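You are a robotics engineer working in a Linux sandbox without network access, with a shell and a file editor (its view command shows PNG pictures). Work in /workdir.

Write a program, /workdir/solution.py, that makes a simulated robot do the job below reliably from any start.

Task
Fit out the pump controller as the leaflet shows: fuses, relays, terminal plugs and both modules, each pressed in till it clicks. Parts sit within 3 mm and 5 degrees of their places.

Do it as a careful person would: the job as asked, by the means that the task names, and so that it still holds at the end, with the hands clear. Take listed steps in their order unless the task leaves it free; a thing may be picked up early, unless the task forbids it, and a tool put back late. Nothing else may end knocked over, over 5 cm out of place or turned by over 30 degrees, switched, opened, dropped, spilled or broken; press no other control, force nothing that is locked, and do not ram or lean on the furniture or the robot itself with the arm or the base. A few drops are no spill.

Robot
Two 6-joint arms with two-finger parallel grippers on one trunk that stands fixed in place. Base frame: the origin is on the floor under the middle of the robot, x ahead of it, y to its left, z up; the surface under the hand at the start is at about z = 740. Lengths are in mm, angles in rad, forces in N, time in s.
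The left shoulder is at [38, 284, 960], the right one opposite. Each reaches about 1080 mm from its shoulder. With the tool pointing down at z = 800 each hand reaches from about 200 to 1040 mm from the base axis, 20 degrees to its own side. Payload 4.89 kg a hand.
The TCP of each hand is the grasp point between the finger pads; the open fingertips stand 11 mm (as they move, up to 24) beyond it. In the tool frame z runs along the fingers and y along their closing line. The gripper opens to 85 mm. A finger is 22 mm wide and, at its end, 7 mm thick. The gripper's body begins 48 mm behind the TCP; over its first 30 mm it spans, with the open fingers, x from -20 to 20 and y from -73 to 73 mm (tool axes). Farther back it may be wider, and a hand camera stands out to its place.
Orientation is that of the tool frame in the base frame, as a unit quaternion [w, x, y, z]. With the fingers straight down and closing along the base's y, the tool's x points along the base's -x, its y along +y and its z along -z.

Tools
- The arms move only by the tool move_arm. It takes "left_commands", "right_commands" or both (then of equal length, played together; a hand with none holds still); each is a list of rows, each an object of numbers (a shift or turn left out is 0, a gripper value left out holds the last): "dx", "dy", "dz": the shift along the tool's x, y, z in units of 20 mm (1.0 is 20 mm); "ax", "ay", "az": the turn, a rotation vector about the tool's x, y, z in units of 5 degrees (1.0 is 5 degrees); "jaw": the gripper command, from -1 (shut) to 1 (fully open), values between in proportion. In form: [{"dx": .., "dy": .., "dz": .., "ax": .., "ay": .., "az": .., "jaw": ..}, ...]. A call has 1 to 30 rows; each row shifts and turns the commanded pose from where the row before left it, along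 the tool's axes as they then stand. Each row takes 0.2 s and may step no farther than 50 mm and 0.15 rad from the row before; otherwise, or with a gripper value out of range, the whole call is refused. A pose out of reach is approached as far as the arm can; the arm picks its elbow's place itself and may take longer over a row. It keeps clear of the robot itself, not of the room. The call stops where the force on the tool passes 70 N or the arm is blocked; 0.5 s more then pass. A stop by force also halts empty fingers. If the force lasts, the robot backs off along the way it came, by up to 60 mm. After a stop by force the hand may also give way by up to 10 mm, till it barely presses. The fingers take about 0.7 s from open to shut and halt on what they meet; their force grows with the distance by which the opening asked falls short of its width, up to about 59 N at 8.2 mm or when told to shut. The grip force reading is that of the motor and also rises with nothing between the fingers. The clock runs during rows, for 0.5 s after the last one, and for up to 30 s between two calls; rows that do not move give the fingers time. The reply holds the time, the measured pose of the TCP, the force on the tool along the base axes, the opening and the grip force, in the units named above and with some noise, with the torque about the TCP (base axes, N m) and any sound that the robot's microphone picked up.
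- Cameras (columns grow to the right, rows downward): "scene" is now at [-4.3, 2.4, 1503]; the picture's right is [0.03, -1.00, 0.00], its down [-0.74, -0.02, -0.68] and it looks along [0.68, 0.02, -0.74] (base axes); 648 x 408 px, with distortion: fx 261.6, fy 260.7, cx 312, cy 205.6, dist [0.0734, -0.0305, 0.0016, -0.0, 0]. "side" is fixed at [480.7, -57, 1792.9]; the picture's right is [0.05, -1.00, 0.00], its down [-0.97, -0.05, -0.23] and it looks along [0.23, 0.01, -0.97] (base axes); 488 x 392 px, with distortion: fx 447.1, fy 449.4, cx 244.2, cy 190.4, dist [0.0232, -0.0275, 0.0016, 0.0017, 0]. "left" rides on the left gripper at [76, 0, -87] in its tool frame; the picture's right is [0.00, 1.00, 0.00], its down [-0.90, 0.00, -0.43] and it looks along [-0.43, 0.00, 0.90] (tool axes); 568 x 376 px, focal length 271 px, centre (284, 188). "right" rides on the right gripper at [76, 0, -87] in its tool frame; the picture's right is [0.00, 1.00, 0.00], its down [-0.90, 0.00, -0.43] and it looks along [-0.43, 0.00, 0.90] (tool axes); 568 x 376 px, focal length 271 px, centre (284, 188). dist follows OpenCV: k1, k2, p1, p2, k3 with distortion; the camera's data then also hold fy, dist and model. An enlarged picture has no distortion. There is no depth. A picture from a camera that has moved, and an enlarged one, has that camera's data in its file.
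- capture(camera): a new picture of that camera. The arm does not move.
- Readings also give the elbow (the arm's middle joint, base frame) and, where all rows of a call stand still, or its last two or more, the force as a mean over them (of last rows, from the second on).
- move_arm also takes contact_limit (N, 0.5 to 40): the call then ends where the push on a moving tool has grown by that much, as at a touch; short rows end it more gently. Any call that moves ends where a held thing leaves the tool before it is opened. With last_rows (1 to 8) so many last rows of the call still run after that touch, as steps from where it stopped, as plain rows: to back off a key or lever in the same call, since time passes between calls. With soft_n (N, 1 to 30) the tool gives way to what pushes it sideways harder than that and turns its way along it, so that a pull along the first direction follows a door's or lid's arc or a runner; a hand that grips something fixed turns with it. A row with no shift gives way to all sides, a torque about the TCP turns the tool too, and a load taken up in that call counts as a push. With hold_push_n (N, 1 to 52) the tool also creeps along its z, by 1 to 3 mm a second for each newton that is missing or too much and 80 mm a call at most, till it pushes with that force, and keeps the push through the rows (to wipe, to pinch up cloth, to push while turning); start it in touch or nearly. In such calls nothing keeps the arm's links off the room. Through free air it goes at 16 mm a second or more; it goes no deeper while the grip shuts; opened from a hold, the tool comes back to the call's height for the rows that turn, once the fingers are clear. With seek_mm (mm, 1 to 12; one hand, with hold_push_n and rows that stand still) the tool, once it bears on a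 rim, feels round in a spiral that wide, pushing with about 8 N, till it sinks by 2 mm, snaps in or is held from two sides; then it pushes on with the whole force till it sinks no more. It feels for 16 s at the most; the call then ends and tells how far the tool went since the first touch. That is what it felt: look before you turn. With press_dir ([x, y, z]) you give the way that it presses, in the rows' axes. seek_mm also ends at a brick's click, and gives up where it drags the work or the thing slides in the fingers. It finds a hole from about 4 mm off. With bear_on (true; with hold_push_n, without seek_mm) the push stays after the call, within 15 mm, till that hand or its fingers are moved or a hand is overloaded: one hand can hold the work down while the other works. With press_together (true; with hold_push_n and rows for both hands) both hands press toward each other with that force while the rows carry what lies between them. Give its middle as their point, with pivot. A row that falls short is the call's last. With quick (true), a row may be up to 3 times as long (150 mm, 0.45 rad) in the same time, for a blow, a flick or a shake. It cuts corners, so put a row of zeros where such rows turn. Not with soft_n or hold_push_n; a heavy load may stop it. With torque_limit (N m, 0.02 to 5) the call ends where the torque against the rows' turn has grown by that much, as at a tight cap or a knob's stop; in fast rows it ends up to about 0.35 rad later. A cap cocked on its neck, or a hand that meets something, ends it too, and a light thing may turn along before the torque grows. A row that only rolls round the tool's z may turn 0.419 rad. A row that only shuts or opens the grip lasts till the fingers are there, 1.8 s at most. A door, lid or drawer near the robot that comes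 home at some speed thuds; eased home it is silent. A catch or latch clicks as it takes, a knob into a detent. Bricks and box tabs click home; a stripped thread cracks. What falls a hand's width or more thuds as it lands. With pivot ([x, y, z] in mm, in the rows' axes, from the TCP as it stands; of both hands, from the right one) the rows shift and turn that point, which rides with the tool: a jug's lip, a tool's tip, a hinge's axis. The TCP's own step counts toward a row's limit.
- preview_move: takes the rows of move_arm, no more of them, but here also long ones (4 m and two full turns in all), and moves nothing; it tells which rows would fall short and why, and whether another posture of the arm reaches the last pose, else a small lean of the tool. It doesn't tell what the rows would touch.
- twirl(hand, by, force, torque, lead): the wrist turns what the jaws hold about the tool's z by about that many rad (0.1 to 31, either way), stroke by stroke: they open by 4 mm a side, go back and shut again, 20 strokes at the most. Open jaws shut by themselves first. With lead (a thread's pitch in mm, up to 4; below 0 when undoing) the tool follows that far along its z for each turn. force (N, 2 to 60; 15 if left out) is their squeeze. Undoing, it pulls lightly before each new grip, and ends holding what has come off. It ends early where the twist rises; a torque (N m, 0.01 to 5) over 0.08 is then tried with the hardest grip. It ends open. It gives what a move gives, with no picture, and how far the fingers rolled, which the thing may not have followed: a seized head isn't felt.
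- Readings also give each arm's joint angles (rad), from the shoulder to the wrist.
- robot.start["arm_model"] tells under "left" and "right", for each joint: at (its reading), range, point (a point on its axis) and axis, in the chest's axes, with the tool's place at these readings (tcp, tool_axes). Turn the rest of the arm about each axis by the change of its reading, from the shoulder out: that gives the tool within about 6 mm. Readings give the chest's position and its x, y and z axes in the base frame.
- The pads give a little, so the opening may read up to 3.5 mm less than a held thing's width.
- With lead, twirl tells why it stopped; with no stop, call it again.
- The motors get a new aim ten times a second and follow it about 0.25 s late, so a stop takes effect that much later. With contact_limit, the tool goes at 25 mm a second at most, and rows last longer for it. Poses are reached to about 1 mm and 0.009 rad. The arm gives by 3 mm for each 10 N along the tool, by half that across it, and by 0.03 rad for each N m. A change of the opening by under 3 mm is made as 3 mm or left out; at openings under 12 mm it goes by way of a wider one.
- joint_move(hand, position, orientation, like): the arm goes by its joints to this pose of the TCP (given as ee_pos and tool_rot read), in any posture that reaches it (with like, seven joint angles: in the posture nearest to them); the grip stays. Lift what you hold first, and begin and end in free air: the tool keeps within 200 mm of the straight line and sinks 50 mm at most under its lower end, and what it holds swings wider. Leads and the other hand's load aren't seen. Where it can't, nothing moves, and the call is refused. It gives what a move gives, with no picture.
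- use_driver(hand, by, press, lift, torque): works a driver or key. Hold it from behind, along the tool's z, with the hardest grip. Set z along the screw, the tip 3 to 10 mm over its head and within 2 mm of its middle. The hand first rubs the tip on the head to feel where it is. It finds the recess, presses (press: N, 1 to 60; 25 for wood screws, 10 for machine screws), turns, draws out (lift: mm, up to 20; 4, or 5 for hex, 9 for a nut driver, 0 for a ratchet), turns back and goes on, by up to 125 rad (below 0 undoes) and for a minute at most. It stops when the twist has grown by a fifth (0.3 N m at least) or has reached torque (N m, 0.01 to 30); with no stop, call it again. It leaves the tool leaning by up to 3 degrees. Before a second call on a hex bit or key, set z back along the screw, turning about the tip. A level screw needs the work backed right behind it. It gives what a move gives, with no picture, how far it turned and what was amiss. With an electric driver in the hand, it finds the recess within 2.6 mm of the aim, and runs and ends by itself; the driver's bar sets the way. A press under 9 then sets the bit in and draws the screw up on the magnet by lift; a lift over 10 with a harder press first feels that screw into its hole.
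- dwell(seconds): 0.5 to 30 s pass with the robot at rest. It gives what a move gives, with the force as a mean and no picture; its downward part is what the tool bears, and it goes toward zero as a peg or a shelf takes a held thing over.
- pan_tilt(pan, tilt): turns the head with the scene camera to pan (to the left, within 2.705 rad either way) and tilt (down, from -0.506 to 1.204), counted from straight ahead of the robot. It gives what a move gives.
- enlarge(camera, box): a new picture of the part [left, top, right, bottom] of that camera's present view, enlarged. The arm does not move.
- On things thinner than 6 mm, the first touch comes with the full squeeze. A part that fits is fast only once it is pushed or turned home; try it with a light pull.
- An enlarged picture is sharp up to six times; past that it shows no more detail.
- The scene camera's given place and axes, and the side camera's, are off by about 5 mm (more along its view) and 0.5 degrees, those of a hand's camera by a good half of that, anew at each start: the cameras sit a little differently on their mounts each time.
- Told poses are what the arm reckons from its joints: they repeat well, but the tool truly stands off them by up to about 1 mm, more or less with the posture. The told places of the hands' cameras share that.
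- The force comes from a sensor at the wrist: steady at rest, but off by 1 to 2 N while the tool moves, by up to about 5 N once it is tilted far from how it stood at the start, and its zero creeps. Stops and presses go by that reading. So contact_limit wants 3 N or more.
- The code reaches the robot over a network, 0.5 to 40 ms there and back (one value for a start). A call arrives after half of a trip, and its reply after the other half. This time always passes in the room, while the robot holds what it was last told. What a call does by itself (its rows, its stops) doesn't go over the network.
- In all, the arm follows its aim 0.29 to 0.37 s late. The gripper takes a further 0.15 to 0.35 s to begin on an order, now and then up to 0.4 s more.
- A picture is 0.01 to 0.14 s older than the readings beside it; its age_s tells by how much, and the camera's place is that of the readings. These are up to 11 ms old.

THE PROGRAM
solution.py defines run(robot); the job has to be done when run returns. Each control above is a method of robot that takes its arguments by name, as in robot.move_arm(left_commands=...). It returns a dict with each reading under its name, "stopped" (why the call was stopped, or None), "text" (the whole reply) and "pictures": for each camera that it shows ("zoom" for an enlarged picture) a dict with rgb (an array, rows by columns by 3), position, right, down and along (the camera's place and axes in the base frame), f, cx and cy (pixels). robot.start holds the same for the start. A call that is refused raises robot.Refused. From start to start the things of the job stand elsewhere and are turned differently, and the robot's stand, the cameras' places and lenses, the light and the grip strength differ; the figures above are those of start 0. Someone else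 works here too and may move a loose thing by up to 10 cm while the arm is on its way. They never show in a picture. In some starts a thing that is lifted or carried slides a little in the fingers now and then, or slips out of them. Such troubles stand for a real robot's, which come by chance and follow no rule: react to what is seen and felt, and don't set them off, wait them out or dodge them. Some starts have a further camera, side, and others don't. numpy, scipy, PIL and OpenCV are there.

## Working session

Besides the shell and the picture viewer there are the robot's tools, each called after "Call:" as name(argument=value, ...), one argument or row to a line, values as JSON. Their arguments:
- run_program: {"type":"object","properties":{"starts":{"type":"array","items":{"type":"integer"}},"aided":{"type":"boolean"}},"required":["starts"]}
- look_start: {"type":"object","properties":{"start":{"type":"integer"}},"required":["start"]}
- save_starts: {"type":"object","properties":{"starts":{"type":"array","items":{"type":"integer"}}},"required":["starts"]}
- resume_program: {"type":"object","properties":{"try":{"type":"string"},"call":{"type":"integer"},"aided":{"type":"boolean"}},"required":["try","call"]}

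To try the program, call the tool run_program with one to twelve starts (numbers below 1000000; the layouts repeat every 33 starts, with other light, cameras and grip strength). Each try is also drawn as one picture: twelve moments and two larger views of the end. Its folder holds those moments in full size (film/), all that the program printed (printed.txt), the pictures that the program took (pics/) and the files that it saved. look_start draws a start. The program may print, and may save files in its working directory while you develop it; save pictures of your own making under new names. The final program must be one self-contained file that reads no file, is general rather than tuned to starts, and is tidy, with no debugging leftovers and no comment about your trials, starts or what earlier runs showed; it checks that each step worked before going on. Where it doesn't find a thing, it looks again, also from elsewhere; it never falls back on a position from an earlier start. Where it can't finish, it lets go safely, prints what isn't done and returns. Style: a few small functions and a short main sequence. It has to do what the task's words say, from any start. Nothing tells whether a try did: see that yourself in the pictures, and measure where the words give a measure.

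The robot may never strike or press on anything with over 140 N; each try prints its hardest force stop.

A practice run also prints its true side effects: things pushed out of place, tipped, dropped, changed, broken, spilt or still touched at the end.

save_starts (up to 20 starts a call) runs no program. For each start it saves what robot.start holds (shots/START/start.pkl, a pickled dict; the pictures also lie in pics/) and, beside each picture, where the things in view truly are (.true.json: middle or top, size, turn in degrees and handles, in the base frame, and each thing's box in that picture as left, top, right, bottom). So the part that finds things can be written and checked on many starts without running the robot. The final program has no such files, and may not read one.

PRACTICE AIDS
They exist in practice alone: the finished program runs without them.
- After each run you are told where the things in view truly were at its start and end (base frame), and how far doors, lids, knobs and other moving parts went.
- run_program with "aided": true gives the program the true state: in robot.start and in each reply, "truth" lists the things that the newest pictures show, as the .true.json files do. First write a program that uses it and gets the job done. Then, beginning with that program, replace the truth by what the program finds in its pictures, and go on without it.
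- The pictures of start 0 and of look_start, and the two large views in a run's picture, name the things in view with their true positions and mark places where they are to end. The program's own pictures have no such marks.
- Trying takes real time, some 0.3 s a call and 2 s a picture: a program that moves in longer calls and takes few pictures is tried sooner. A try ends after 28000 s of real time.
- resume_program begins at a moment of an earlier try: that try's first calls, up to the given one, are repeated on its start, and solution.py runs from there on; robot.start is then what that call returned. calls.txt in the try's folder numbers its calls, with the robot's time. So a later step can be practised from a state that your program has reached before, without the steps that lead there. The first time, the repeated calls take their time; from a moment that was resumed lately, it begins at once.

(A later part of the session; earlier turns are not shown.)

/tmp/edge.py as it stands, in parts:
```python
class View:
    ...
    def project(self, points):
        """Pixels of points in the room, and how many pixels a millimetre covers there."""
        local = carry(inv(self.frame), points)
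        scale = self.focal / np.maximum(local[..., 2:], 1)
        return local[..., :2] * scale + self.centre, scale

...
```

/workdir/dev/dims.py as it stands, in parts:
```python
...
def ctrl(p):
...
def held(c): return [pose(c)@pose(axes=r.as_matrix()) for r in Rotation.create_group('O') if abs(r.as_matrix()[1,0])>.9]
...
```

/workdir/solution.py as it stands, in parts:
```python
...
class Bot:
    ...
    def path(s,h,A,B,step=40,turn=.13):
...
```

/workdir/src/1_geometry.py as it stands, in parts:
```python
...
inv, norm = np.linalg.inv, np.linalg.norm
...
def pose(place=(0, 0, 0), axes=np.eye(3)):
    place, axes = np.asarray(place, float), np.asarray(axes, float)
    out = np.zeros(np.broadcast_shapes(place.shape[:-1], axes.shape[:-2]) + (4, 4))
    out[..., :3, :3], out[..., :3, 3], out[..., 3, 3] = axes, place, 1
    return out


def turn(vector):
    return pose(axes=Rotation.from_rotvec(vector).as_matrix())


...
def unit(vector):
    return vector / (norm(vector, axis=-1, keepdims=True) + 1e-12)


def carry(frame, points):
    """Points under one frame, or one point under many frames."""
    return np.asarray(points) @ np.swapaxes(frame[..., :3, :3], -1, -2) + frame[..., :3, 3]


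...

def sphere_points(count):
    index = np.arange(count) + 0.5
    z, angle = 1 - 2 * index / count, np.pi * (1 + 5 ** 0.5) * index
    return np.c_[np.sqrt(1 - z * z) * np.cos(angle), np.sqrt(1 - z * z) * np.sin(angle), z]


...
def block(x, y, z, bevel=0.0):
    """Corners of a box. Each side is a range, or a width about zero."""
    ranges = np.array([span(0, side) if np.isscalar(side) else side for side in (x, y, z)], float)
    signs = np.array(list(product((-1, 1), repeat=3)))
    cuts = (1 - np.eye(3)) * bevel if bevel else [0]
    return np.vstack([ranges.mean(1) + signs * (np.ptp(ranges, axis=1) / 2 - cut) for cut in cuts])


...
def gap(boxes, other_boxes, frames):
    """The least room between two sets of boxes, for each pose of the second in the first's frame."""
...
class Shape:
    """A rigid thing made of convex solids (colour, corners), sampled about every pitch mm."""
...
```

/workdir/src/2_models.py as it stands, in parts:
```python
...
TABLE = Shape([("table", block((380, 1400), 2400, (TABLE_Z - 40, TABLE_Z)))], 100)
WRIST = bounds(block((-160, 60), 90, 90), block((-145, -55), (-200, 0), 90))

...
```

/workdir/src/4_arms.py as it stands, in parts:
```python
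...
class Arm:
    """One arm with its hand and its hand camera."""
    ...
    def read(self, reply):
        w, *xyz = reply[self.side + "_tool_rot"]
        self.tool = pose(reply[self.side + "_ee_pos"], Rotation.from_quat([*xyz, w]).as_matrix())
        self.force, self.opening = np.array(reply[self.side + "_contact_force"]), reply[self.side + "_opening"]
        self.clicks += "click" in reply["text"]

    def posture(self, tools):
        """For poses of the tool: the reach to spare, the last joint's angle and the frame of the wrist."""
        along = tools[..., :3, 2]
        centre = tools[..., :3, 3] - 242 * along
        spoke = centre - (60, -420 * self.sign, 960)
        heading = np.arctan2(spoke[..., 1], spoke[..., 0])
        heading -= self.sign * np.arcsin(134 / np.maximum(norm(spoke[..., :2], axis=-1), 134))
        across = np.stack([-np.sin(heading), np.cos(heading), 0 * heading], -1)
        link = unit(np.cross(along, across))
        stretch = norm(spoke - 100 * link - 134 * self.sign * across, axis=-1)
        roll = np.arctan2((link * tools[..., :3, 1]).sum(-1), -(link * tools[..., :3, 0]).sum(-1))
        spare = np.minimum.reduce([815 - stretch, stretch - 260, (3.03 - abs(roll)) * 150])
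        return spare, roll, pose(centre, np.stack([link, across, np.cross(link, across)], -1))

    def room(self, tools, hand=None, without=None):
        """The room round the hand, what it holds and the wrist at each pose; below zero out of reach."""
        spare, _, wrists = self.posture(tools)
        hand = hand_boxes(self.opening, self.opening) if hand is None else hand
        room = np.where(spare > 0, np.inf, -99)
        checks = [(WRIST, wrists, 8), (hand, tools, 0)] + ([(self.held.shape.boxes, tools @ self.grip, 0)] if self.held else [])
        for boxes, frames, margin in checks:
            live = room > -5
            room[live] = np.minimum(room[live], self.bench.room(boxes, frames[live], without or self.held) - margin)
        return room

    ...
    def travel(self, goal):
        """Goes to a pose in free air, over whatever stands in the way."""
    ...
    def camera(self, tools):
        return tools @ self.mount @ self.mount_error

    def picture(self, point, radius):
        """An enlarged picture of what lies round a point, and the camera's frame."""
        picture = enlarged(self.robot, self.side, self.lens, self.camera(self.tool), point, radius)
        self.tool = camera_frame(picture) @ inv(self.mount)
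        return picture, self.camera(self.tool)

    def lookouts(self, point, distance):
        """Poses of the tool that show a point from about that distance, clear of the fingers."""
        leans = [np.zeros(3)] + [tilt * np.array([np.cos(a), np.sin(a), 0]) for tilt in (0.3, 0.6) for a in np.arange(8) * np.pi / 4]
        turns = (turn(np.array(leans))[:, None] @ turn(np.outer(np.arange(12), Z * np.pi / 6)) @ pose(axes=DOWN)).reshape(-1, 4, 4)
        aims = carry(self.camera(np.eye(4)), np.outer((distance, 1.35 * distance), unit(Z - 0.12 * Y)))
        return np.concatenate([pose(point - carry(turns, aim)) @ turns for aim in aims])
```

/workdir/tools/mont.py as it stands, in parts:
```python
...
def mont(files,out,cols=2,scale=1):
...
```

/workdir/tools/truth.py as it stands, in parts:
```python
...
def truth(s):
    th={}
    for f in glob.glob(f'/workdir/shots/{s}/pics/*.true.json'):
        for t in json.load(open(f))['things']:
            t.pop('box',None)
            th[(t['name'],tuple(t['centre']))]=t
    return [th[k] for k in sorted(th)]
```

```bash
cd /workdir && python3 - <<'E'
s=open('src/4_arms.py').read()
s=s.replace("np.stack([link, across, np.cross(link, across)], -1)","np.stack([link, self.sign * across, np.cross(link, across)], -1)")
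open('src/4_arms.py','w').write(s)
s=open('src/1_geometry.py').read()
s=s.replace('''def sphere_points''','''def apart(first, second, lever):
    """How far two poses lie apart, with their turn counted at that lever."""
    change = first - second
    return norm(change[..., :3, 3], axis=-1) + lever * norm(change[..., :3, :3], axis=(-2, -1)) / np.sqrt(2)


def sphere_points''')
open('src/1_geometry.py','w').write(s)
E
cat > src/3_vision.py <<'E'

# ---------------------------------------------------------------- vision

def camera_frame(picture):
    axes = np.column_stack([picture["right"], picture["down"], picture["along"]])
    return pose(picture["position"], Rotation.from_matrix(axes).as_matrix())


def enlarged(robot, camera, lens, frame, point, radius):
    size, local = np.array(lens["rgb"].shape[1::-1]), carry(inv(frame), point)
    half = size * np.clip(lens["f"] * radius / local[2] / size[1], 1 / 12, 1 / 2)
    middle = np.clip(lens["f"] * local[:2] / local[2] + (lens["cx"], lens["cy"]), half, size - half)
    return robot.enlarge(camera=camera, box=np.r_[middle - half, middle + half].round(1).tolist())["pictures"]["zoom"]


E
cat /tmp/edge.py >> src/3_vision.py
cat > src/5_bench.py <<'E'

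# ---------------------------------------------------------------- bench

class Thing:
    def __init__(self, name, shape, frame=None):
        self.name, self.shape, self.frame = name, shape, frame

    @property
    def middle(self):
        return carry(self.frame, self.shape.middle)


class Bench:
    def __init__(self):
        self.things = [Thing("table", TABLE, np.eye(4))]

    def known(self, without=None):
        return [thing for thing in self.things if thing.frame is not None and thing is not without]

    def room(self, boxes, frames, without=None, ample=30.0):
        """The room, up to ample, between boxes at each of the frames and the things on the bench."""
        room, reach = np.full(len(frames), ample), norm(abs(boxes).max((0, 1))) + ample
        for thing in self.known(without):
            local, (low, high) = inv(thing.frame) @ frames, thing.shape.extent[0]
            near = (norm(local[:, :3, 3] - np.clip(local[:, :3, 3], low, high), axis=1) < reach) & (room > -10)
            near[near] = gap(thing.shape.extent, boxes, local[near]) < room[near]
            room[near] = np.minimum(room[near], gap(thing.shape.boxes, boxes, local[near]))
        return room
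E
cat > dev/collect.py <<'E'

import pickle,time
def from_truth(bench,tr):
    out=[]
    for t in tr:
        c=np.array(t['centre']); F=pose([c[0],c[1],740])@turn(Z*np.radians(t['yaw']))
        if t['name']=='pump controller': bench.ctrl=Thing('controller',CONTROLLER,F); bench.things.append(bench.ctrl)
        elif t['name']=='parts board': bench.things.append(Thing('board',PARTS_BOARDS[int(c[1]<50)],F))
        elif 'carton' in t['name']: bench.things.append(Thing('carton',CARTON,F))
        elif any(k in t['name'] for k in('fuse','relay','plug','module')): out.append(t)
    bench.things.append(Thing('leaflet',Shape([('white',block((0,5),700,(0,324)))]),pose((967,30,740))@turn(Y*.62)))
    return out
def choose(arm,point,dist,sight=None,avoid=(),rolls=()):
    T=arm.lookouts(point,dist); d=unit(arm.camera(T)[:,:3,3]-point)
    spare,roll,_=arm.posture(T)
    cost=norm(T[:,:3,3]-arm.tool[:3,3],axis=1)/300+abs(roll-arm.posture(arm.tool)[1])+2*(1+T[:,2,2])
    if sight is not None: cost+=8*norm(d-sight,axis=1)
    for a in avoid: cost+=10*np.maximum(.75-norm(d-a,axis=1),0)
    for a in rolls: cost+=10*np.maximum(1.2-abs(roll-a),0)
    ok=np.flatnonzero(spare>10); ok=ok[np.argsort(cost[ok])][:120]; ok=ok[arm.room(T[ok])>22]
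    return (T[ok[0]],d[ok[0]]) if len(ok) else (None,None)
def run(robot):
    t0=time.time(); bench=Bench(); arms=[Arm(robot,s,bench) for s in('left','right')]; D={'scene':[],'shots':[],'start':robot.start}
    for a in arms: a.travel(a.rest)
    robot.pan_tilt(pan=0.05,tilt=.8); r=robot.capture(camera='scene'); lens=r['pictures']['scene']; D['truth']=r['truth']; D['full']=lens
    size=np.array(lens['rgb'].shape[1::-1]); pts=np.array([(x,y,740) for x in range(450,1120,30) for y in range(-660,760,30)])
    pix=View(lens,camera_frame(lens)).project(pts)[0]
    for c in np.unique(np.clip(np.round((pix/size*6-.5)*6/5),0,6),axis=0):
        lo=c*5/6*size/6; D['scene'].append(robot.enlarge(camera='scene',box=np.r_[lo,lo+size/6].round(1).tolist())['pictures']['zoom'])
    parts=from_truth(bench,r['truth']); print('tiles',len(D['scene']),time.time()-t0)
    def shot(a,p,rad,tag):
        pic,C=a.picture(p,rad); D['shots'].append(dict(pic,C=C,hand=a.side,tag=tag,point=p,T=a.tool,op=a.opening))
    for a in arms:
        av=[];ro=[]
        for i in range(5):
            p=carry(bench.ctrl.frame,(0,0,20)); T,d=choose(a,p,215,avoid=av,rolls=ro,sight=Z)
            if T is None: break
            a.travel(T); av.append(d); ro.append(a.posture(T)[1]); shot(a,p,500,'ctrl')
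        mine=[t for t in parts if (t['centre'][1]>20)==(a.side=='left')]
        while mine:
            t=min(mine,key=lambda t:norm(t['centre']-a.tool[:3,3])); mine.remove(t); p=np.array(t['centre']); av=[]
            for i in range(3):
                T,d=choose(a,p,175,avoid=av,sight=Z if i==0 else None)
                if T is None: print('no view',t); break
                try: a.travel(T)
                except Setback as e: print(e,t['name'],i); break
                av.append(d); shot(a,p,50,t['name'])
        a.travel(a.rest)
    pickle.dump(D,open('data.pkl','wb')); print('done',len(D['shots']),time.time()-t0)
E
cat > tools/build.sh <<'E'
#!/bin/bash
cd /workdir; cat src/[0-9]*.py > dev/lib.py; cat dev/lib.py "$@" > solution.py
E
chmod +x tools/build.sh; tools/build.sh dev/collect.py; cat > dev/fake.py <<'E'
import pickle,numpy as np,sys
from scipy.spatial.transform import Rotation
sys.path.insert(0,'/workdir/tools'); from truth import truth
class Fake:
    class Refused(Exception): pass
    def __init__(s,L,n):
        s.L=L; s.n=n; s.start=pickle.load(open(f'/workdir/shots/{n}/start.pkl','rb')); s.r=dict(s.start); s.t=0
        s.T={h:L.pose(s.r[h+'_ee_pos'],np.diag([-1.,1,-1])) for h in('left','right')}; s.M={h:L.inv(s.T[h])@L.camera_frame(s.r['pictures'][h]) for h in s.T}
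    def move_arm(s,**k):
        for h in s.T:
            for r in k.get(h+'_commands',[]):
                d=np.array([r.get(a,0) for a in('dx','dy','dz')])*20; w=np.radians([5*r.get(a,0) for a in('ax','ay','az')])
                assert np.linalg.norm(d)<=50 and np.linalg.norm(w)<=.15
                s.T[h]=s.T[h]@s.L.pose(d)@s.L.turn(w); s.t+=.2
                if 'jaw' in r: s.r[h+'_opening']=(r['jaw']+1)*42.5
            s.r[h+'_ee_pos']=s.T[h][:3,3]; s.r[h+'_tool_rot']=np.roll(Rotation.from_matrix(s.T[h][:3,:3]).as_quat(),1)
        s.t+=.5; return s.r
    def pan_tilt(s,**k): return s.r
    def capture(s,camera): return dict(s.r,truth=truth(s.n))
    def enlarge(s,camera,box):
        p=dict(s.r['pictures'][camera])
        if camera in s.T: C=s.T[camera]@s.M[camera]; p.update(position=C[:3,3],right=C[:3,0],down=C[:3,1],along=C[:3,2])
        return {'pictures':{'zoom':p}}
E
cd /tmp && OMP_NUM_THREADS=1 python3 -c "
import sys; sys.path[:0]=['/workdir','/workdir/dev']
import solution as L; from fake import Fake
for n in (0,1,2,3,4,5):
    f=Fake(L,n); L.run(f); print(f.t)
"
```

```text
tiles 16 0.011169195175170898
no view {'name': 'pump relay', 'centre': [713.0, 300.0, 761.0], 'size': [28.0, 22.0, 44.0], 'yaw': -113.0, 'tilt': 90, 'foot_top_z': [750.0, 772.0]}
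no view {'name': 'pump fuse', 'centre': [685.0, 120.0, 745.0], 'size': [38.0, 10.0, 10.0], 'yaw': 85.0, 'tilt': 0, 'foot_top_z': [740.0, 750.0]}
no view {'name': 'pump relay', 'centre': [832.0, 161.0, 751.0], 'size': [28.0, 22.0, 44.0], 'yaw': -40.0, 'tilt': 90, 'foot_top_z': [740.0, 762.0]}
no view {'name': 'pump fuse', 'centre': [746.0, 83.0, 745.0], 'size': [38.0, 10.0, 10.0], 'yaw': 36.0, 'tilt': 0, 'foot_top_z': [740.0, 750.0]}
no view {'name': 'pump fuse', 'centre': [949.0, 225.0, 745.0], 'size': [38.0, 10.0, 10.0], 'yaw': 101.0, 'tilt': 0, 'foot_top_z': [740.0, 750.0]}
no view {'name': 'terminal plug', 'centre': [679.0, -287.0, 748.0], 'size': [38.0, 16.0, 25.0], 'yaw': 38.0, 'tilt': 90, 'foot_top_z': [740.0, 756.0]}
no view {'name': 'display module', 'centre': [846.0, -388.0, 753.0], 'size': [56.0, 38.0, 24.0], 'yaw': 60.0, 'tilt': 1, 'foot_top_z': [740.0, 765.0]}
no view {'name': 'terminal plug', 'centre': [850.0, -283.0, 758.0], 'size': [23.0, 16.0, 25.0], 'yaw': -146.0, 'tilt': 90, 'foot_top_z': [750.0, 766.0]}
no view {'name': 'terminal plug', 'centre': [717.0, -162.0, 748.0], 'size': [30.0, 16.0, 25.0], 'yaw': -36.0, 'tilt': 90, 'foot_top_z': [740.0, 756.0]}
no view {'name': 'network module', 'centre': [898.0, -266.0, 759.0], 'size': [46.0, 18.0, 44.0], 'yaw': -88.0, 'tilt': 90, 'foot_top_z': [750.0, 768.0]}
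no view {'name': 'pump relay', 'centre': [917.0, 3.0, 751.0], 'size': [28.0, 22.0, 44.0], 'yaw': -7.0, 'tilt': 90, 'foot_top_z': [740.0, 762.0]}
done 0 0.07253170013427734
5.400000000000001
tiles 16 0.010326385498046875
no view {'name': 'pump relay', 'centre': [670.0, 415.0, 751.0], 'size': [28.0, 22.0, 44.0], 'yaw': -5.0, 'tilt': 90, 'foot_top_z': [740.0, 762.0]}
no view {'name': 'pump relay', 'centre': [766.0, 453.0, 754.0], 'size': [28.0, 22.0, 44.0], 'yaw': -10.0, 'tilt': 90, 'foot_top_z': [740.0, 768.0]}
no view {'name': 'pump fuse', 'centre': [695.0, 289.0, 745.0], 'size': [38.0, 10.0, 10.0], 'yaw': 94.0, 'tilt': 0, 'foot_top_z': [740.0, 750.0]}
no view {'name': 'pump fuse', 'centre': [823.0, 391.0, 755.0], 'size': [38.0, 10.0, 10.0], 'yaw': -127.0, 'tilt': 11, 'foot_top_z': [749.0, 761.0]}
no view {'name': 'pump relay', 'centre': [652.0, 126.0, 751.0], 'size': [28.0, 22.0, 44.0], 'yaw': -128.0, 'tilt': 90, 'foot_top_z': [740.0, 762.0]}
no view {'name': 'pump fuse', 'centre': [927.0, 159.0, 745.0], 'size': [38.0, 10.0, 10.0], 'yaw': 175.0, 'tilt': 0, 'foot_top_z': [740.0, 750.0]}
no view {'name': 'network module', 'centre': [907.0, 35.0, 749.0], 'size': [46.0, 18.0, 44.0], 'yaw': 102.0, 'tilt': 90, 'foot_top_z': [740.0, 758.0]}
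no view {'name': 'terminal plug', 'centre': [677.0, -357.0, 748.0], 'size': [38.0, 16.0, 25.0], 'yaw': 12.0, 'tilt': 90, 'foot_top_z': [740.0, 756.0]}
no view {'name': 'terminal plug', 'centre': [798.0, -340.0, 749.0], 'size': [30.0, 16.0, 25.0], 'yaw': 153.0, 'tilt': 48, 'foot_top_z': [735.0, 764.0]}
no view {'name': 'display module', 'centre': [844.0, -213.0, 755.0], 'size': [56.0, 38.0, 24.0], 'yaw': -178.0, 'tilt': 17, 'foot_top_z': [733.0, 776.0]}
no view {'name': 'terminal plug', 'centre': [655.0, -18.0, 748.0], 'size': [23.0, 16.0, 25.0], 'yaw': 29.0, 'tilt': 90, 'foot_top_z': [740.0, 756.0]}
done 0 0.09215784072875977
6.100000000000002
tiles 17 0.011705160140991211
no view {'name': 'pump fuse', 'centre': [594.0, 298.0, 745.0], 'size': [38.0, 10.0, 10.0], 'yaw': -59.0, 'tilt': 92, 'foot_top_z': [740.0, 750.0]}
no view {'name': 'pump relay', 'centre': [691.0, 338.0, 761.0], 'size': [28.0, 22.0, 44.0], 'yaw': 168.0, 'tilt': 90, 'foot_top_z': [750.0, 772.0]}
no view {'name': 'pump fuse', 'centre': [746.0, 280.0, 755.0], 'size': [38.0, 10.0, 10.0], 'yaw': -25.0, 'tilt': 0, 'foot_top_z': [750.0, 760.0]}
no view {'name': 'pump relay', 'centre': [828.0, 338.0, 761.0], 'size': [28.0, 22.0, 44.0], 'yaw': 71.0, 'tilt': 90, 'foot_top_z': [750.0, 772.0]}
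no view {'name': 'pump relay', 'centre': [921.0, 177.0, 751.0], 'size': [28.0, 22.0, 44.0], 'yaw': 161.0, 'tilt': 90, 'foot_top_z': [740.0, 762.0]}
no view {'name': 'pump fuse', 'centre': [937.0, 91.0, 745.0], 'size': [38.0, 10.0, 10.0], 'yaw': -96.0, 'tilt': 0, 'foot_top_z': [740.0, 750.0]}
no view {'name': 'terminal plug', 'centre': [677.0, -290.0, 748.0], 'size': [23.0, 16.0, 25.0], 'yaw': -32.0, 'tilt': 90, 'foot_top_z': [740.0, 756.0]}
no view {'name': 'terminal plug', 'centre': [801.0, -421.0, 748.0], 'size': [30.0, 16.0, 25.0], 'yaw': 5.0, 'tilt': 90, 'foot_top_z': [740.0, 756.0]}
no view {'name': 'network module', 'centre': [811.0, -226.0, 759.0], 'size': [46.0, 18.0, 44.0], 'yaw': -103.0, 'tilt': 90, 'foot_top_z': [750.0, 768.0]}
no view {'name': 'display module', 'centre': [918.0, -337.0, 757.0], 'size': [56.0, 38.0, 24.0], 'yaw': -101.0, 'tilt': 55, 'foot_top_z': [735.0, 780.0]}
no view {'name': 'terminal plug', 'centre': [942.0, -225.0, 748.0], 'size': [38.0, 16.0, 25.0], 'yaw': -112.0, 'tilt': 90, 'foot_top_z': [740.0, 756.0]}
done 0 0.08851814270019531
5.600000000000001
tiles 17 0.01228475570678711
no view {'name': 'pump fuse', 'centre': [677.0, 457.0, 755.0], 'size': [38.0, 10.0, 10.0], 'yaw': 108.0, 'tilt': 11, 'foot_top_z': [749.0, 761.0]}
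no view {'name': 'pump relay', 'centre': [748.0, 519.0, 761.0], 'size': [28.0, 22.0, 44.0], 'yaw': -86.0, 'tilt': 90, 'foot_top_z': [750.0, 772.0]}
no view {'name': 'pump fuse', 'centre': [662.0, 317.0, 745.0], 'size': [38.0, 10.0, 10.0], 'yaw': -127.0, 'tilt': 0, 'foot_top_z': [740.0, 750.0]}
no view {'name': 'pump relay', 'centre': [815.0, 538.0, 756.0], 'size': [28.0, 22.0, 44.0], 'yaw': 92.0, 'tilt': 90, 'foot_top_z': [740.0, 771.0]}
no view {'name': 'pump relay', 'centre': [859.0, 454.0, 758.0], 'size': [28.0, 22.0, 44.0], 'yaw': 94.0, 'tilt': 108, 'foot_top_z': [740.0, 776.0]}
no view {'name': 'pump fuse', 'centre': [944.0, 440.0, 745.0], 'size': [38.0, 10.0, 10.0], 'yaw': 75.0, 'tilt': 0, 'foot_top_z': [740.0, 750.0]}
no view {'name': 'display module', 'centre': [654.0, -148.0, 755.0], 'size': [56.0, 38.0, 24.0], 'yaw': 52.0, 'tilt': 17, 'foot_top_z': [733.0, 776.0]}
no view {'name': 'network module', 'centre': [621.0, -66.0, 749.0], 'size': [46.0, 18.0, 44.0], 'yaw': 81.0, 'tilt': 90, 'foot_top_z': [740.0, 758.0]}
no view {'name': 'terminal plug', 'centre': [926.0, -188.0, 748.0], 'size': [38.0, 16.0, 25.0], 'yaw': 75.0, 'tilt': 90, 'foot_top_z': [740.0, 756.0]}
no view {'name': 'terminal plug', 'centre': [843.0, -26.0, 748.0], 'size': [23.0, 16.0, 25.0], 'yaw': 59.0, 'tilt': 90, 'foot_top_z': [740.0, 756.0]}
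no view {'name': 'terminal plug', 'centre': [931.0, -97.0, 748.0], 'size': [30.0, 16.0, 25.0], 'yaw': 152.0, 'tilt': 90, 'foot_top_z': [740.0, 756.0]}
done 0 0.10231685638427734
5.700000000000002
tiles 16 0.009404420852661133
no view {'name': 'pump relay', 'centre': [633.0, 285.0, 751.0], 'size': [28.0, 22.0, 44.0], 'yaw': -89.0, 'tilt': 90, 'foot_top_z': [740.0, 762.0]}
no view {'name': 'pump relay', 'centre': [823.0, 362.0, 761.0], 'size': [28.0, 22.0, 44.0], 'yaw': 119.0, 'tilt': 90, 'foot_top_z': [750.0, 772.0]}
no view {'name': 'pump fuse', 'centre': [920.0, 401.0, 745.0], 'size': [38.0, 10.0, 10.0], 'yaw': -73.0, 'tilt': 0, 'foot_top_z': [740.0, 750.0]}
no view {'name': 'pump fuse', 'centre': [710.0, 137.0, 745.0], 'size': [38.0, 10.0, 10.0], 'yaw': 36.0, 'tilt': 0, 'foot_top_z': [740.0, 750.0]}
no view {'name': 'pump relay', 'centre': [898.0, 151.0, 751.0], 'size': [28.0, 22.0, 44.0], 'yaw': 14.0, 'tilt': 90, 'foot_top_z': [740.0, 762.0]}
no view {'name': 'pump fuse', 'centre': [903.0, 75.0, 745.0], 'size': [38.0, 10.0, 10.0], 'yaw': -117.0, 'tilt': 0, 'foot_top_z': [740.0, 750.0]}
no view {'name': 'terminal plug', 'centre': [675.0, -297.0, 749.0], 'size': [30.0, 16.0, 25.0], 'yaw': -165.0, 'tilt': 48, 'foot_top_z': [735.0, 764.0]}
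no view {'name': 'terminal plug', 'centre': [649.0, -256.0, 748.0], 'size': [23.0, 16.0, 25.0], 'yaw': 13.0, 'tilt': 90, 'foot_top_z': [740.0, 756.0]}
no view {'name': 'terminal plug', 'centre': [712.0, -219.0, 758.0], 'size': [38.0, 16.0, 25.0], 'yaw': -90.0, 'tilt': 90, 'foot_top_z': [750.0, 766.0]}
no view {'name': 'display module', 'centre': [885.0, -328.0, 760.0], 'size': [56.0, 38.0, 24.0], 'yaw': 40.0, 'tilt': 19, 'foot_top_z': [737.0, 782.0]}
no view {'name': 'network module', 'centre': [938.0, -204.0, 749.0], 'size': [46.0, 18.0, 44.0], 'yaw': 146.0, 'tilt': 90, 'foot_top_z': [740.0, 758.0]}
done 0 0.0982816219329834
6.300000000000002
tiles 20 0.009916067123413086
no view {'name': 'pump relay', 'centre': [705.0, 437.0, 751.0], 'size': [28.0, 22.0, 44.0], 'yaw': 116.0, 'tilt': 90, 'foot_top_z': [740.0, 762.0]}
no view {'name': 'pump fuse', 'centre': [744.0, 497.0, 745.0], 'size': [38.0, 10.0, 10.0], 'yaw': -17.0, 'tilt': 0, 'foot_top_z': [740.0, 750.0]}
no view {'name': 'pump fuse', 'centre': [652.0, 335.0, 745.0], 'size': [38.0, 10.0, 10.0], 'yaw': 73.0, 'tilt': 0, 'foot_top_z': [740.0, 750.0]}
no view {'name': 'pump relay', 'centre': [756.0, 239.0, 755.0], 'size': [28.0, 22.0, 44.0], 'yaw': 161.0, 'tilt': 72, 'foot_top_z': [737.0, 772.0]}
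no view {'name': 'pump fuse', 'centre': [947.0, 353.0, 745.0], 'size': [38.0, 10.0, 10.0], 'yaw': 104.0, 'tilt': 0, 'foot_top_z': [740.0, 750.0]}
no view {'name': 'pump relay', 'centre': [939.0, 57.0, 751.0], 'size': [28.0, 22.0, 44.0], 'yaw': 56.0, 'tilt': 90, 'foot_top_z': [740.0, 762.0]}
no view {'name': 'terminal plug', 'centre': [677.0, -238.0, 758.0], 'size': [30.0, 16.0, 25.0], 'yaw': 91.0, 'tilt': 90, 'foot_top_z': [750.0, 766.0]}
no view {'name': 'terminal plug', 'centre': [784.0, -280.0, 750.0], 'size': [23.0, 16.0, 25.0], 'yaw': 20.0, 'tilt': 99, 'foot_top_z': [740.0, 761.0]}
no view {'name': 'network module', 'centre': [756.0, -240.0, 761.0], 'size': [46.0, 18.0, 44.0], 'yaw': -97.0, 'tilt': 96, 'foot_top_z': [750.0, 772.0]}
no view {'name': 'display module', 'centre': [772.0, -45.0, 751.0], 'size': [56.0, 38.0, 24.0], 'yaw': 88.0, 'tilt': 5, 'foot_top_z': [738.0, 765.0]}
no view {'name': 'terminal plug', 'centre': [930.0, -75.0, 748.0], 'size': [38.0, 16.0, 25.0], 'yaw': 38.0, 'tilt': 90, 'foot_top_z': [740.0, 756.0]}
done 0 0.09768080711364746
6.100000000000002
```

```bash
cd /workdir && python3 - <<'E'
s=open('src/4_arms.py').read()
s=s.replace("""        checks = [(WRIST, wrists, 8), (hand, tools, 0)] + ([(self.held.shape.boxes, tools @ self.grip, 0)] if self.held else [])
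        for boxes, frames, margin in checks:""","""        load = [(self.held.shape.boxes, tools @ self.grip)] if self.held else []
        for boxes, frames in [(WRIST, wrists), (hand, tools), *load]:""").replace("without or self.held) - margin)","without or self.held))")
open('src/4_arms.py','w').write(s)
s=open('src/2_models.py').read()
s=s.replace("block((-160, 60), 90, 90), block((-145, -55), (-200, 0), 90)","block((-170, 70), 110, 110), block((-155, -45), (-210, 0), 110)")
open('src/2_models.py','w').write(s)
E
tools/build.sh dev/collect.py; cd /tmp && OMP_NUM_THREADS=1 python3 -c "
import sys; sys.path[:0]=['/workdir','/workdir/dev']
import solution as L; from fake import Fake
for n in range(33):
    f=Fake(L,n); L.run(f); print('sim',round(f.t))
" 2>&1 | grep -v tiles | tr '\n' ';' | cut -c1-3000
```

```text
done 43 0.48524975776672363;sim 129;done 43 0.5714437961578369;sim 121;done 43 0.5453274250030518;sim 127;done 43 0.6351747512817383;sim 123;done 43 0.6484377384185791;sim 125;done 43 0.6384589672088623;sim 124;done 43 0.5106658935546875;sim 127;done 43 0.6419830322265625;sim 122;done 43 0.6323113441467285;sim 125;done 43 0.6554825305938721;sim 125;done 43 0.6585350036621094;sim 119;done 43 0.533550500869751;sim 124;done 43 0.6292643547058105;sim 131;done 43 0.6567833423614502;sim 126;done 43 0.5990586280822754;sim 124;done 43 0.6264612674713135;sim 134;done 43 0.6191012859344482;sim 127;done 43 0.6304144859313965;sim 129;done 43 0.6180756092071533;sim 129;done 43 0.5924913883209229;sim 128;done 43 0.564863920211792;sim 121;done 43 0.6059017181396484;sim 125;done 43 0.5849776268005371;sim 121;done 43 0.5189511775970459;sim 122;done 43 0.5527684688568115;sim 121;done 43 0.5007436275482178;sim 129;done 43 0.6290981769561768;sim 125;done 43 0.6212234497070312;sim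 118;done 43 0.6778674125671387;sim 126;done 43 0.6556286811828613;sim 121;done 43 0.67643141746521;sim 125;done 43 0.5734682083129883;sim 123;done 43 0.637362003326416;sim 121;
```

Call:
run_program(
  starts=[1,2,3,5],
  aided=true,
)

```text
start 1: the program ran to its end; ended at 133 s after 109 calls; force stops 0; side effects: none; picture: runs/008_start1/film.png
truly, at the start (base frame, mm): pump controller middle [782.0, 51.0, 762.0], turned -89.0 degrees; pump relay middle [652.0, 126.0, 751.0], turned -128.0 degrees; pump fuse middle [695.0, 289.0, 745.0], turned 94.0 degrees; pump relay middle [766.0, 453.0, 754.0], turned -10.0 degrees; pump fuse middle [927.0, 159.0, 745.0], turned 175.0 degrees; pump relay middle [670.0, 415.0, 751.0], turned -5.0 degrees; pump fuse middle [823.0, 391.0, 755.0], turned -127.0 degrees; terminal plug middle [655.0, -18.0, 748.0], turned 29.0 degrees; terminal plug middle [798.0, -340.0, 749.0], turned 153.0 degrees; terminal plug middle [677.0, -357.0, 748.0], turned 12.0 degrees; network module middle [907.0, 35.0, 749.0], turned 102.0 degrees; display module middle [844.0, -213.0, 755.0], turned -178.0 degrees; parts board middle [730.0, -226.0, 751.0], turned -98.0 degrees; stock carton middle [780.0, 580.0, 770.0], turned -87.0 degrees; parts board middle [845.0, 342.0, 751.0], turned -77.0 degrees
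truly, at the end (base frame, mm): pump controller middle [782.0, 51.0, 762.0], turned -89.0 degrees; pump relay middle [652.0, 126.0, 751.0], turned -128.0 degrees; pump fuse middle [695.0, 289.0, 745.0], turned 94.0 degrees; pump relay middle [766.0, 453.0, 754.0], turned -10.0 degrees; pump fuse middle [927.0, 159.0, 745.0], turned 175.0 degrees; pump relay middle [670.0, 415.0, 751.0], turned -5.0 degrees; pump fuse middle [823.0, 391.0, 755.0], turned -127.0 degrees; terminal plug middle [655.0, -18.0, 748.0], turned 29.0 degrees; terminal plug middle [798.0, -340.0, 749.0], turned 153.0 degrees; terminal plug middle [677.0, -357.0, 748.0], turned 12.0 degrees; network module middle [907.0, 35.0, 749.0], turned 102.0 degrees; display module middle [844.0, -213.0, 755.0], turned -178.0 degrees; stock carton middle [780.0, 580.0, 770.0], turned -87.0 degrees; stock carton middle [780.0, -480.0, 770.0], turned -92.0 degrees
tiles 16 13.198466062545776
done 43 115.48552179336548

start 2: the program ran to its end; ended at 138 s after 111 calls; force stops 0; side effects: none; picture: runs/008_start2/film.png
truly, at the start (base frame, mm): pump controller middle [665.0, 9.0, 762.0], turned 152.0 degrees; pump relay middle [828.0, 338.0, 761.0], turned 71.0 degrees; pump fuse middle [746.0, 280.0, 755.0], turned -25.0 degrees; pump relay middle [921.0, 177.0, 751.0], turned 161.0 degrees; pump fuse middle [594.0, 298.0, 745.0], turned -59.0 degrees; pump relay middle [691.0, 338.0, 761.0], turned 168.0 degrees; pump fuse middle [937.0, 91.0, 745.0], turned -96.0 degrees; terminal plug middle [677.0, -290.0, 748.0], turned -32.0 degrees; terminal plug middle [801.0, -421.0, 748.0], turned 5.0 degrees; terminal plug middle [942.0, -225.0, 748.0], turned -112.0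 degrees; network module middle [811.0, -226.0, 759.0], turned -103.0 degrees; display module middle [918.0, -337.0, 757.0], turned -101.0 degrees; parts board middle [810.0, -282.0, 751.0], turned -91.0 degrees; parts board middle [739.0, 306.0, 751.0], turned -55.0 degrees
truly, at the end (base frame, mm): pump controller middle [665.0, 9.0, 762.0], turned 152.0 degrees; pump relay middle [828.0, 338.0, 761.0], turned 71.0 degrees; pump fuse middle [746.0, 280.0, 755.0], turned -25.0 degrees; pump relay middle [921.0, 177.0, 751.0], turned 161.0 degrees; pump fuse middle [594.0, 298.0, 745.0], turned -59.0 degrees; pump relay middle [691.0, 338.0, 761.0], turned 168.0 degrees; pump fuse middle [937.0, 91.0, 745.0], turned -96.0 degrees; terminal plug middle [677.0, -290.0, 748.0], turned -32.0 degrees; terminal plug middle [801.0, -421.0, 748.0], turned 5.0 degrees; terminal plug middle [942.0, -225.0, 748.0], turned -112.0 degrees; network module middle [811.0, -226.0, 759.0], turned -103.0 degrees; display module middle [918.0, -337.0, 757.0], turned -101.0 degrees; stock carton middle [780.0, -530.0, 770.0], turned -92.0 degrees; stock carton middle [780.0, 530.0, 770.0], turned -87.0 degrees
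tiles 17 15.693933248519897
done 43 127.2916796207428

start 3: the program ran to its end; ended at 130 s after 108 calls; force stops 0; side effects: none; picture: runs/008_start3/film.png
truly, at the start (base frame, mm): pump controller middle [761.0, 161.0, 762.0], turned -167.0 degrees; pump relay middle [859.0, 454.0, 758.0], turned 94.0 degrees; pump fuse middle [944.0, 440.0, 745.0], turned 75.0 degrees; pump relay middle [748.0, 519.0, 761.0], turned -86.0 degrees; pump fuse middle [677.0, 457.0, 755.0], turned 108.0 degrees; pump relay middle [815.0, 538.0, 756.0], turned 92.0 degrees; pump fuse middle [662.0, 317.0, 745.0], turned -127.0 degrees; terminal plug middle [843.0, -26.0, 748.0], turned 59.0 degrees; terminal plug middle [931.0, -97.0, 748.0], turned 152.0 degrees; terminal plug middle [926.0, -188.0, 748.0], turned 75.0 degrees; network module middle [621.0, -66.0, 749.0], turned 81.0 degrees; display module middle [654.0, -148.0, 755.0], turned 52.0 degrees; parts board middle [761.0, -142.0, 751.0], turned -71.0 degrees; stock carton middle [780.0, -380.0, 770.0], turned -92.0 degrees; parts board middle [752.0, 441.0, 751.0], turned -93.0 degrees; stock carton middle [780.0, 680.0, 770.0], turned -87.0 degrees
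truly, at the end (base frame, mm): pump controller middle [761.0, 161.0, 762.0], turned -167.0 degrees; pump relay middle [859.0, 454.0, 758.0], turned 94.0 degrees; pump fuse middle [944.0, 440.0, 745.0], turned 75.0 degrees; pump relay middle [748.0, 519.0, 761.0], turned -86.0 degrees; pump fuse middle [677.0, 457.0, 755.0], turned 108.0 degrees; pump relay middle [815.0, 538.0, 756.0], turned 92.0 degrees; pump fuse middle [662.0, 317.0, 745.0], turned -127.0 degrees; terminal plug middle [843.0, -26.0, 748.0], turned 59.0 degrees; terminal plug middle [931.0, -97.0, 748.0], turned 152.0 degrees; terminal plug middle [926.0, -188.0, 748.0], turned 75.0 degrees; network module middle [621.0, -66.0, 749.0], turned 81.0 degrees; display module middle [654.0, -148.0, 755.0], turned 52.0 degrees; stock carton middle [780.0, 680.0, 770.0], turned -87.0 degrees; parts board middle [752.0, 441.0, 751.0], turned -93.0 degrees
tiles 16 12.721229076385498
done 43 114.66072273254395

start 5: the program ran to its end; ended at 135 s after 112 calls; force stops 0; side effects: none; picture: runs/008_start5/film.png
truly, at the start (base frame, mm): pump controller middle [707.0, 95.0, 762.0], turned -1.0 degrees; pump relay middle [705.0, 437.0, 751.0], turned 116.0 degrees; pump fuse middle [947.0, 353.0, 745.0], turned 104.0 degrees; pump relay middle [756.0, 239.0, 755.0], turned 161.0 degrees; pump fuse middle [744.0, 497.0, 745.0], turned -17.0 degrees; pump relay middle [939.0, 57.0, 751.0], turned 56.0 degrees; pump fuse middle [652.0, 335.0, 745.0], turned 73.0 degrees; terminal plug middle [784.0, -280.0, 750.0], turned 20.0 degrees; terminal plug middle [677.0, -238.0, 758.0], turned 91.0 degrees; terminal plug middle [930.0, -75.0, 748.0], turned 38.0 degrees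; network module middle [756.0, -240.0, 761.0], turned -97.0 degrees; display module middle [772.0, -45.0, 751.0], turned 88.0 degrees; stock carton middle [780.0, 630.0, 770.0], turned -87.0 degrees; parts board middle [834.0, 366.0, 751.0], turned -72.0 degrees; parts board middle [750.0, -184.0, 751.0], turned -89.0 degrees; stock carton middle [950.0, 620.0, 770.0], turned -94.0 degrees
truly, at the end (base frame, mm): pump controller middle [707.0, 95.0, 762.0], turned -1.0 degrees; pump relay middle [705.0, 437.0, 751.0], turned 116.0 degrees; pump fuse middle [947.0, 353.0, 745.0], turned 104.0 degrees; pump relay middle [756.0, 239.0, 755.0], turned 161.0 degrees; pump fuse middle [744.0, 497.0, 745.0], turned -17.0 degrees; pump relay middle [939.0, 57.0, 751.0], turned 56.0 degrees; pump fuse middle [652.0, 335.0, 745.0], turned 73.0 degrees; terminal plug middle [784.0, -280.0, 750.0], turned 20.0 degrees; terminal plug middle [677.0, -238.0, 758.0], turned 91.0 degrees; terminal plug middle [930.0, -75.0, 748.0], turned 38.0 degrees; network module middle [756.0, -240.0, 761.0], turned -97.0 degrees; display module middle [772.0, -45.0, 751.0], turned 88.0 degrees; stock carton middle [780.0, 630.0, 770.0], turned -87.0 degrees; stock carton middle [771.0, -452.0, 770.0], turned -94.0 degrees
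tiles 20 15.601581811904907
done 43 119.12039542198181
```

```bash
cd /workdir && cat > /tmp/t2.py <<'E'
import sys,pickle,glob; sys.path[:0]=['dev','tools']
from lib import *; from mont import mont
def mosaic(pics,k=1.0):
    C=camera_frame(pics[0]); eye=C[:3,3]; F=pose(eye,np.array([-Y,-X,-Z]).T); f=k*(eye[2]-740); cx,cy=k*(800-eye[1]),k*(1300-eye[0])
    size=(int(1500*k),int(880*k)); out=np.zeros((*size[::-1],3),np.uint8)
    for p in pics:
        H=np.array([[f,0,cx-.5],[0,f,cy-.5],[0,0,1]])@F[:3,:3].T@camera_frame(p)[:3,:3]@inv([[p['f'],0,p['cx']-.5],[0,p['f'],p['cy']-.5],[0,0,1]])
        cv2.warpPerspective(p['rgb'],H,size,out,borderMode=cv2.BORDER_TRANSPARENT)
    return out
ims=[mosaic(pickle.load(open(f,'rb'))['scene'])[:,:,::-1] for f in sorted(glob.glob('runs/008*/data.pkl'))]
cv2.imwrite('/tmp/m.png',ims[0]); mont(ims,'/tmp/m2.png',2,.6)
E
python3 /tmp/t2.py
```

```text
(no output)
```

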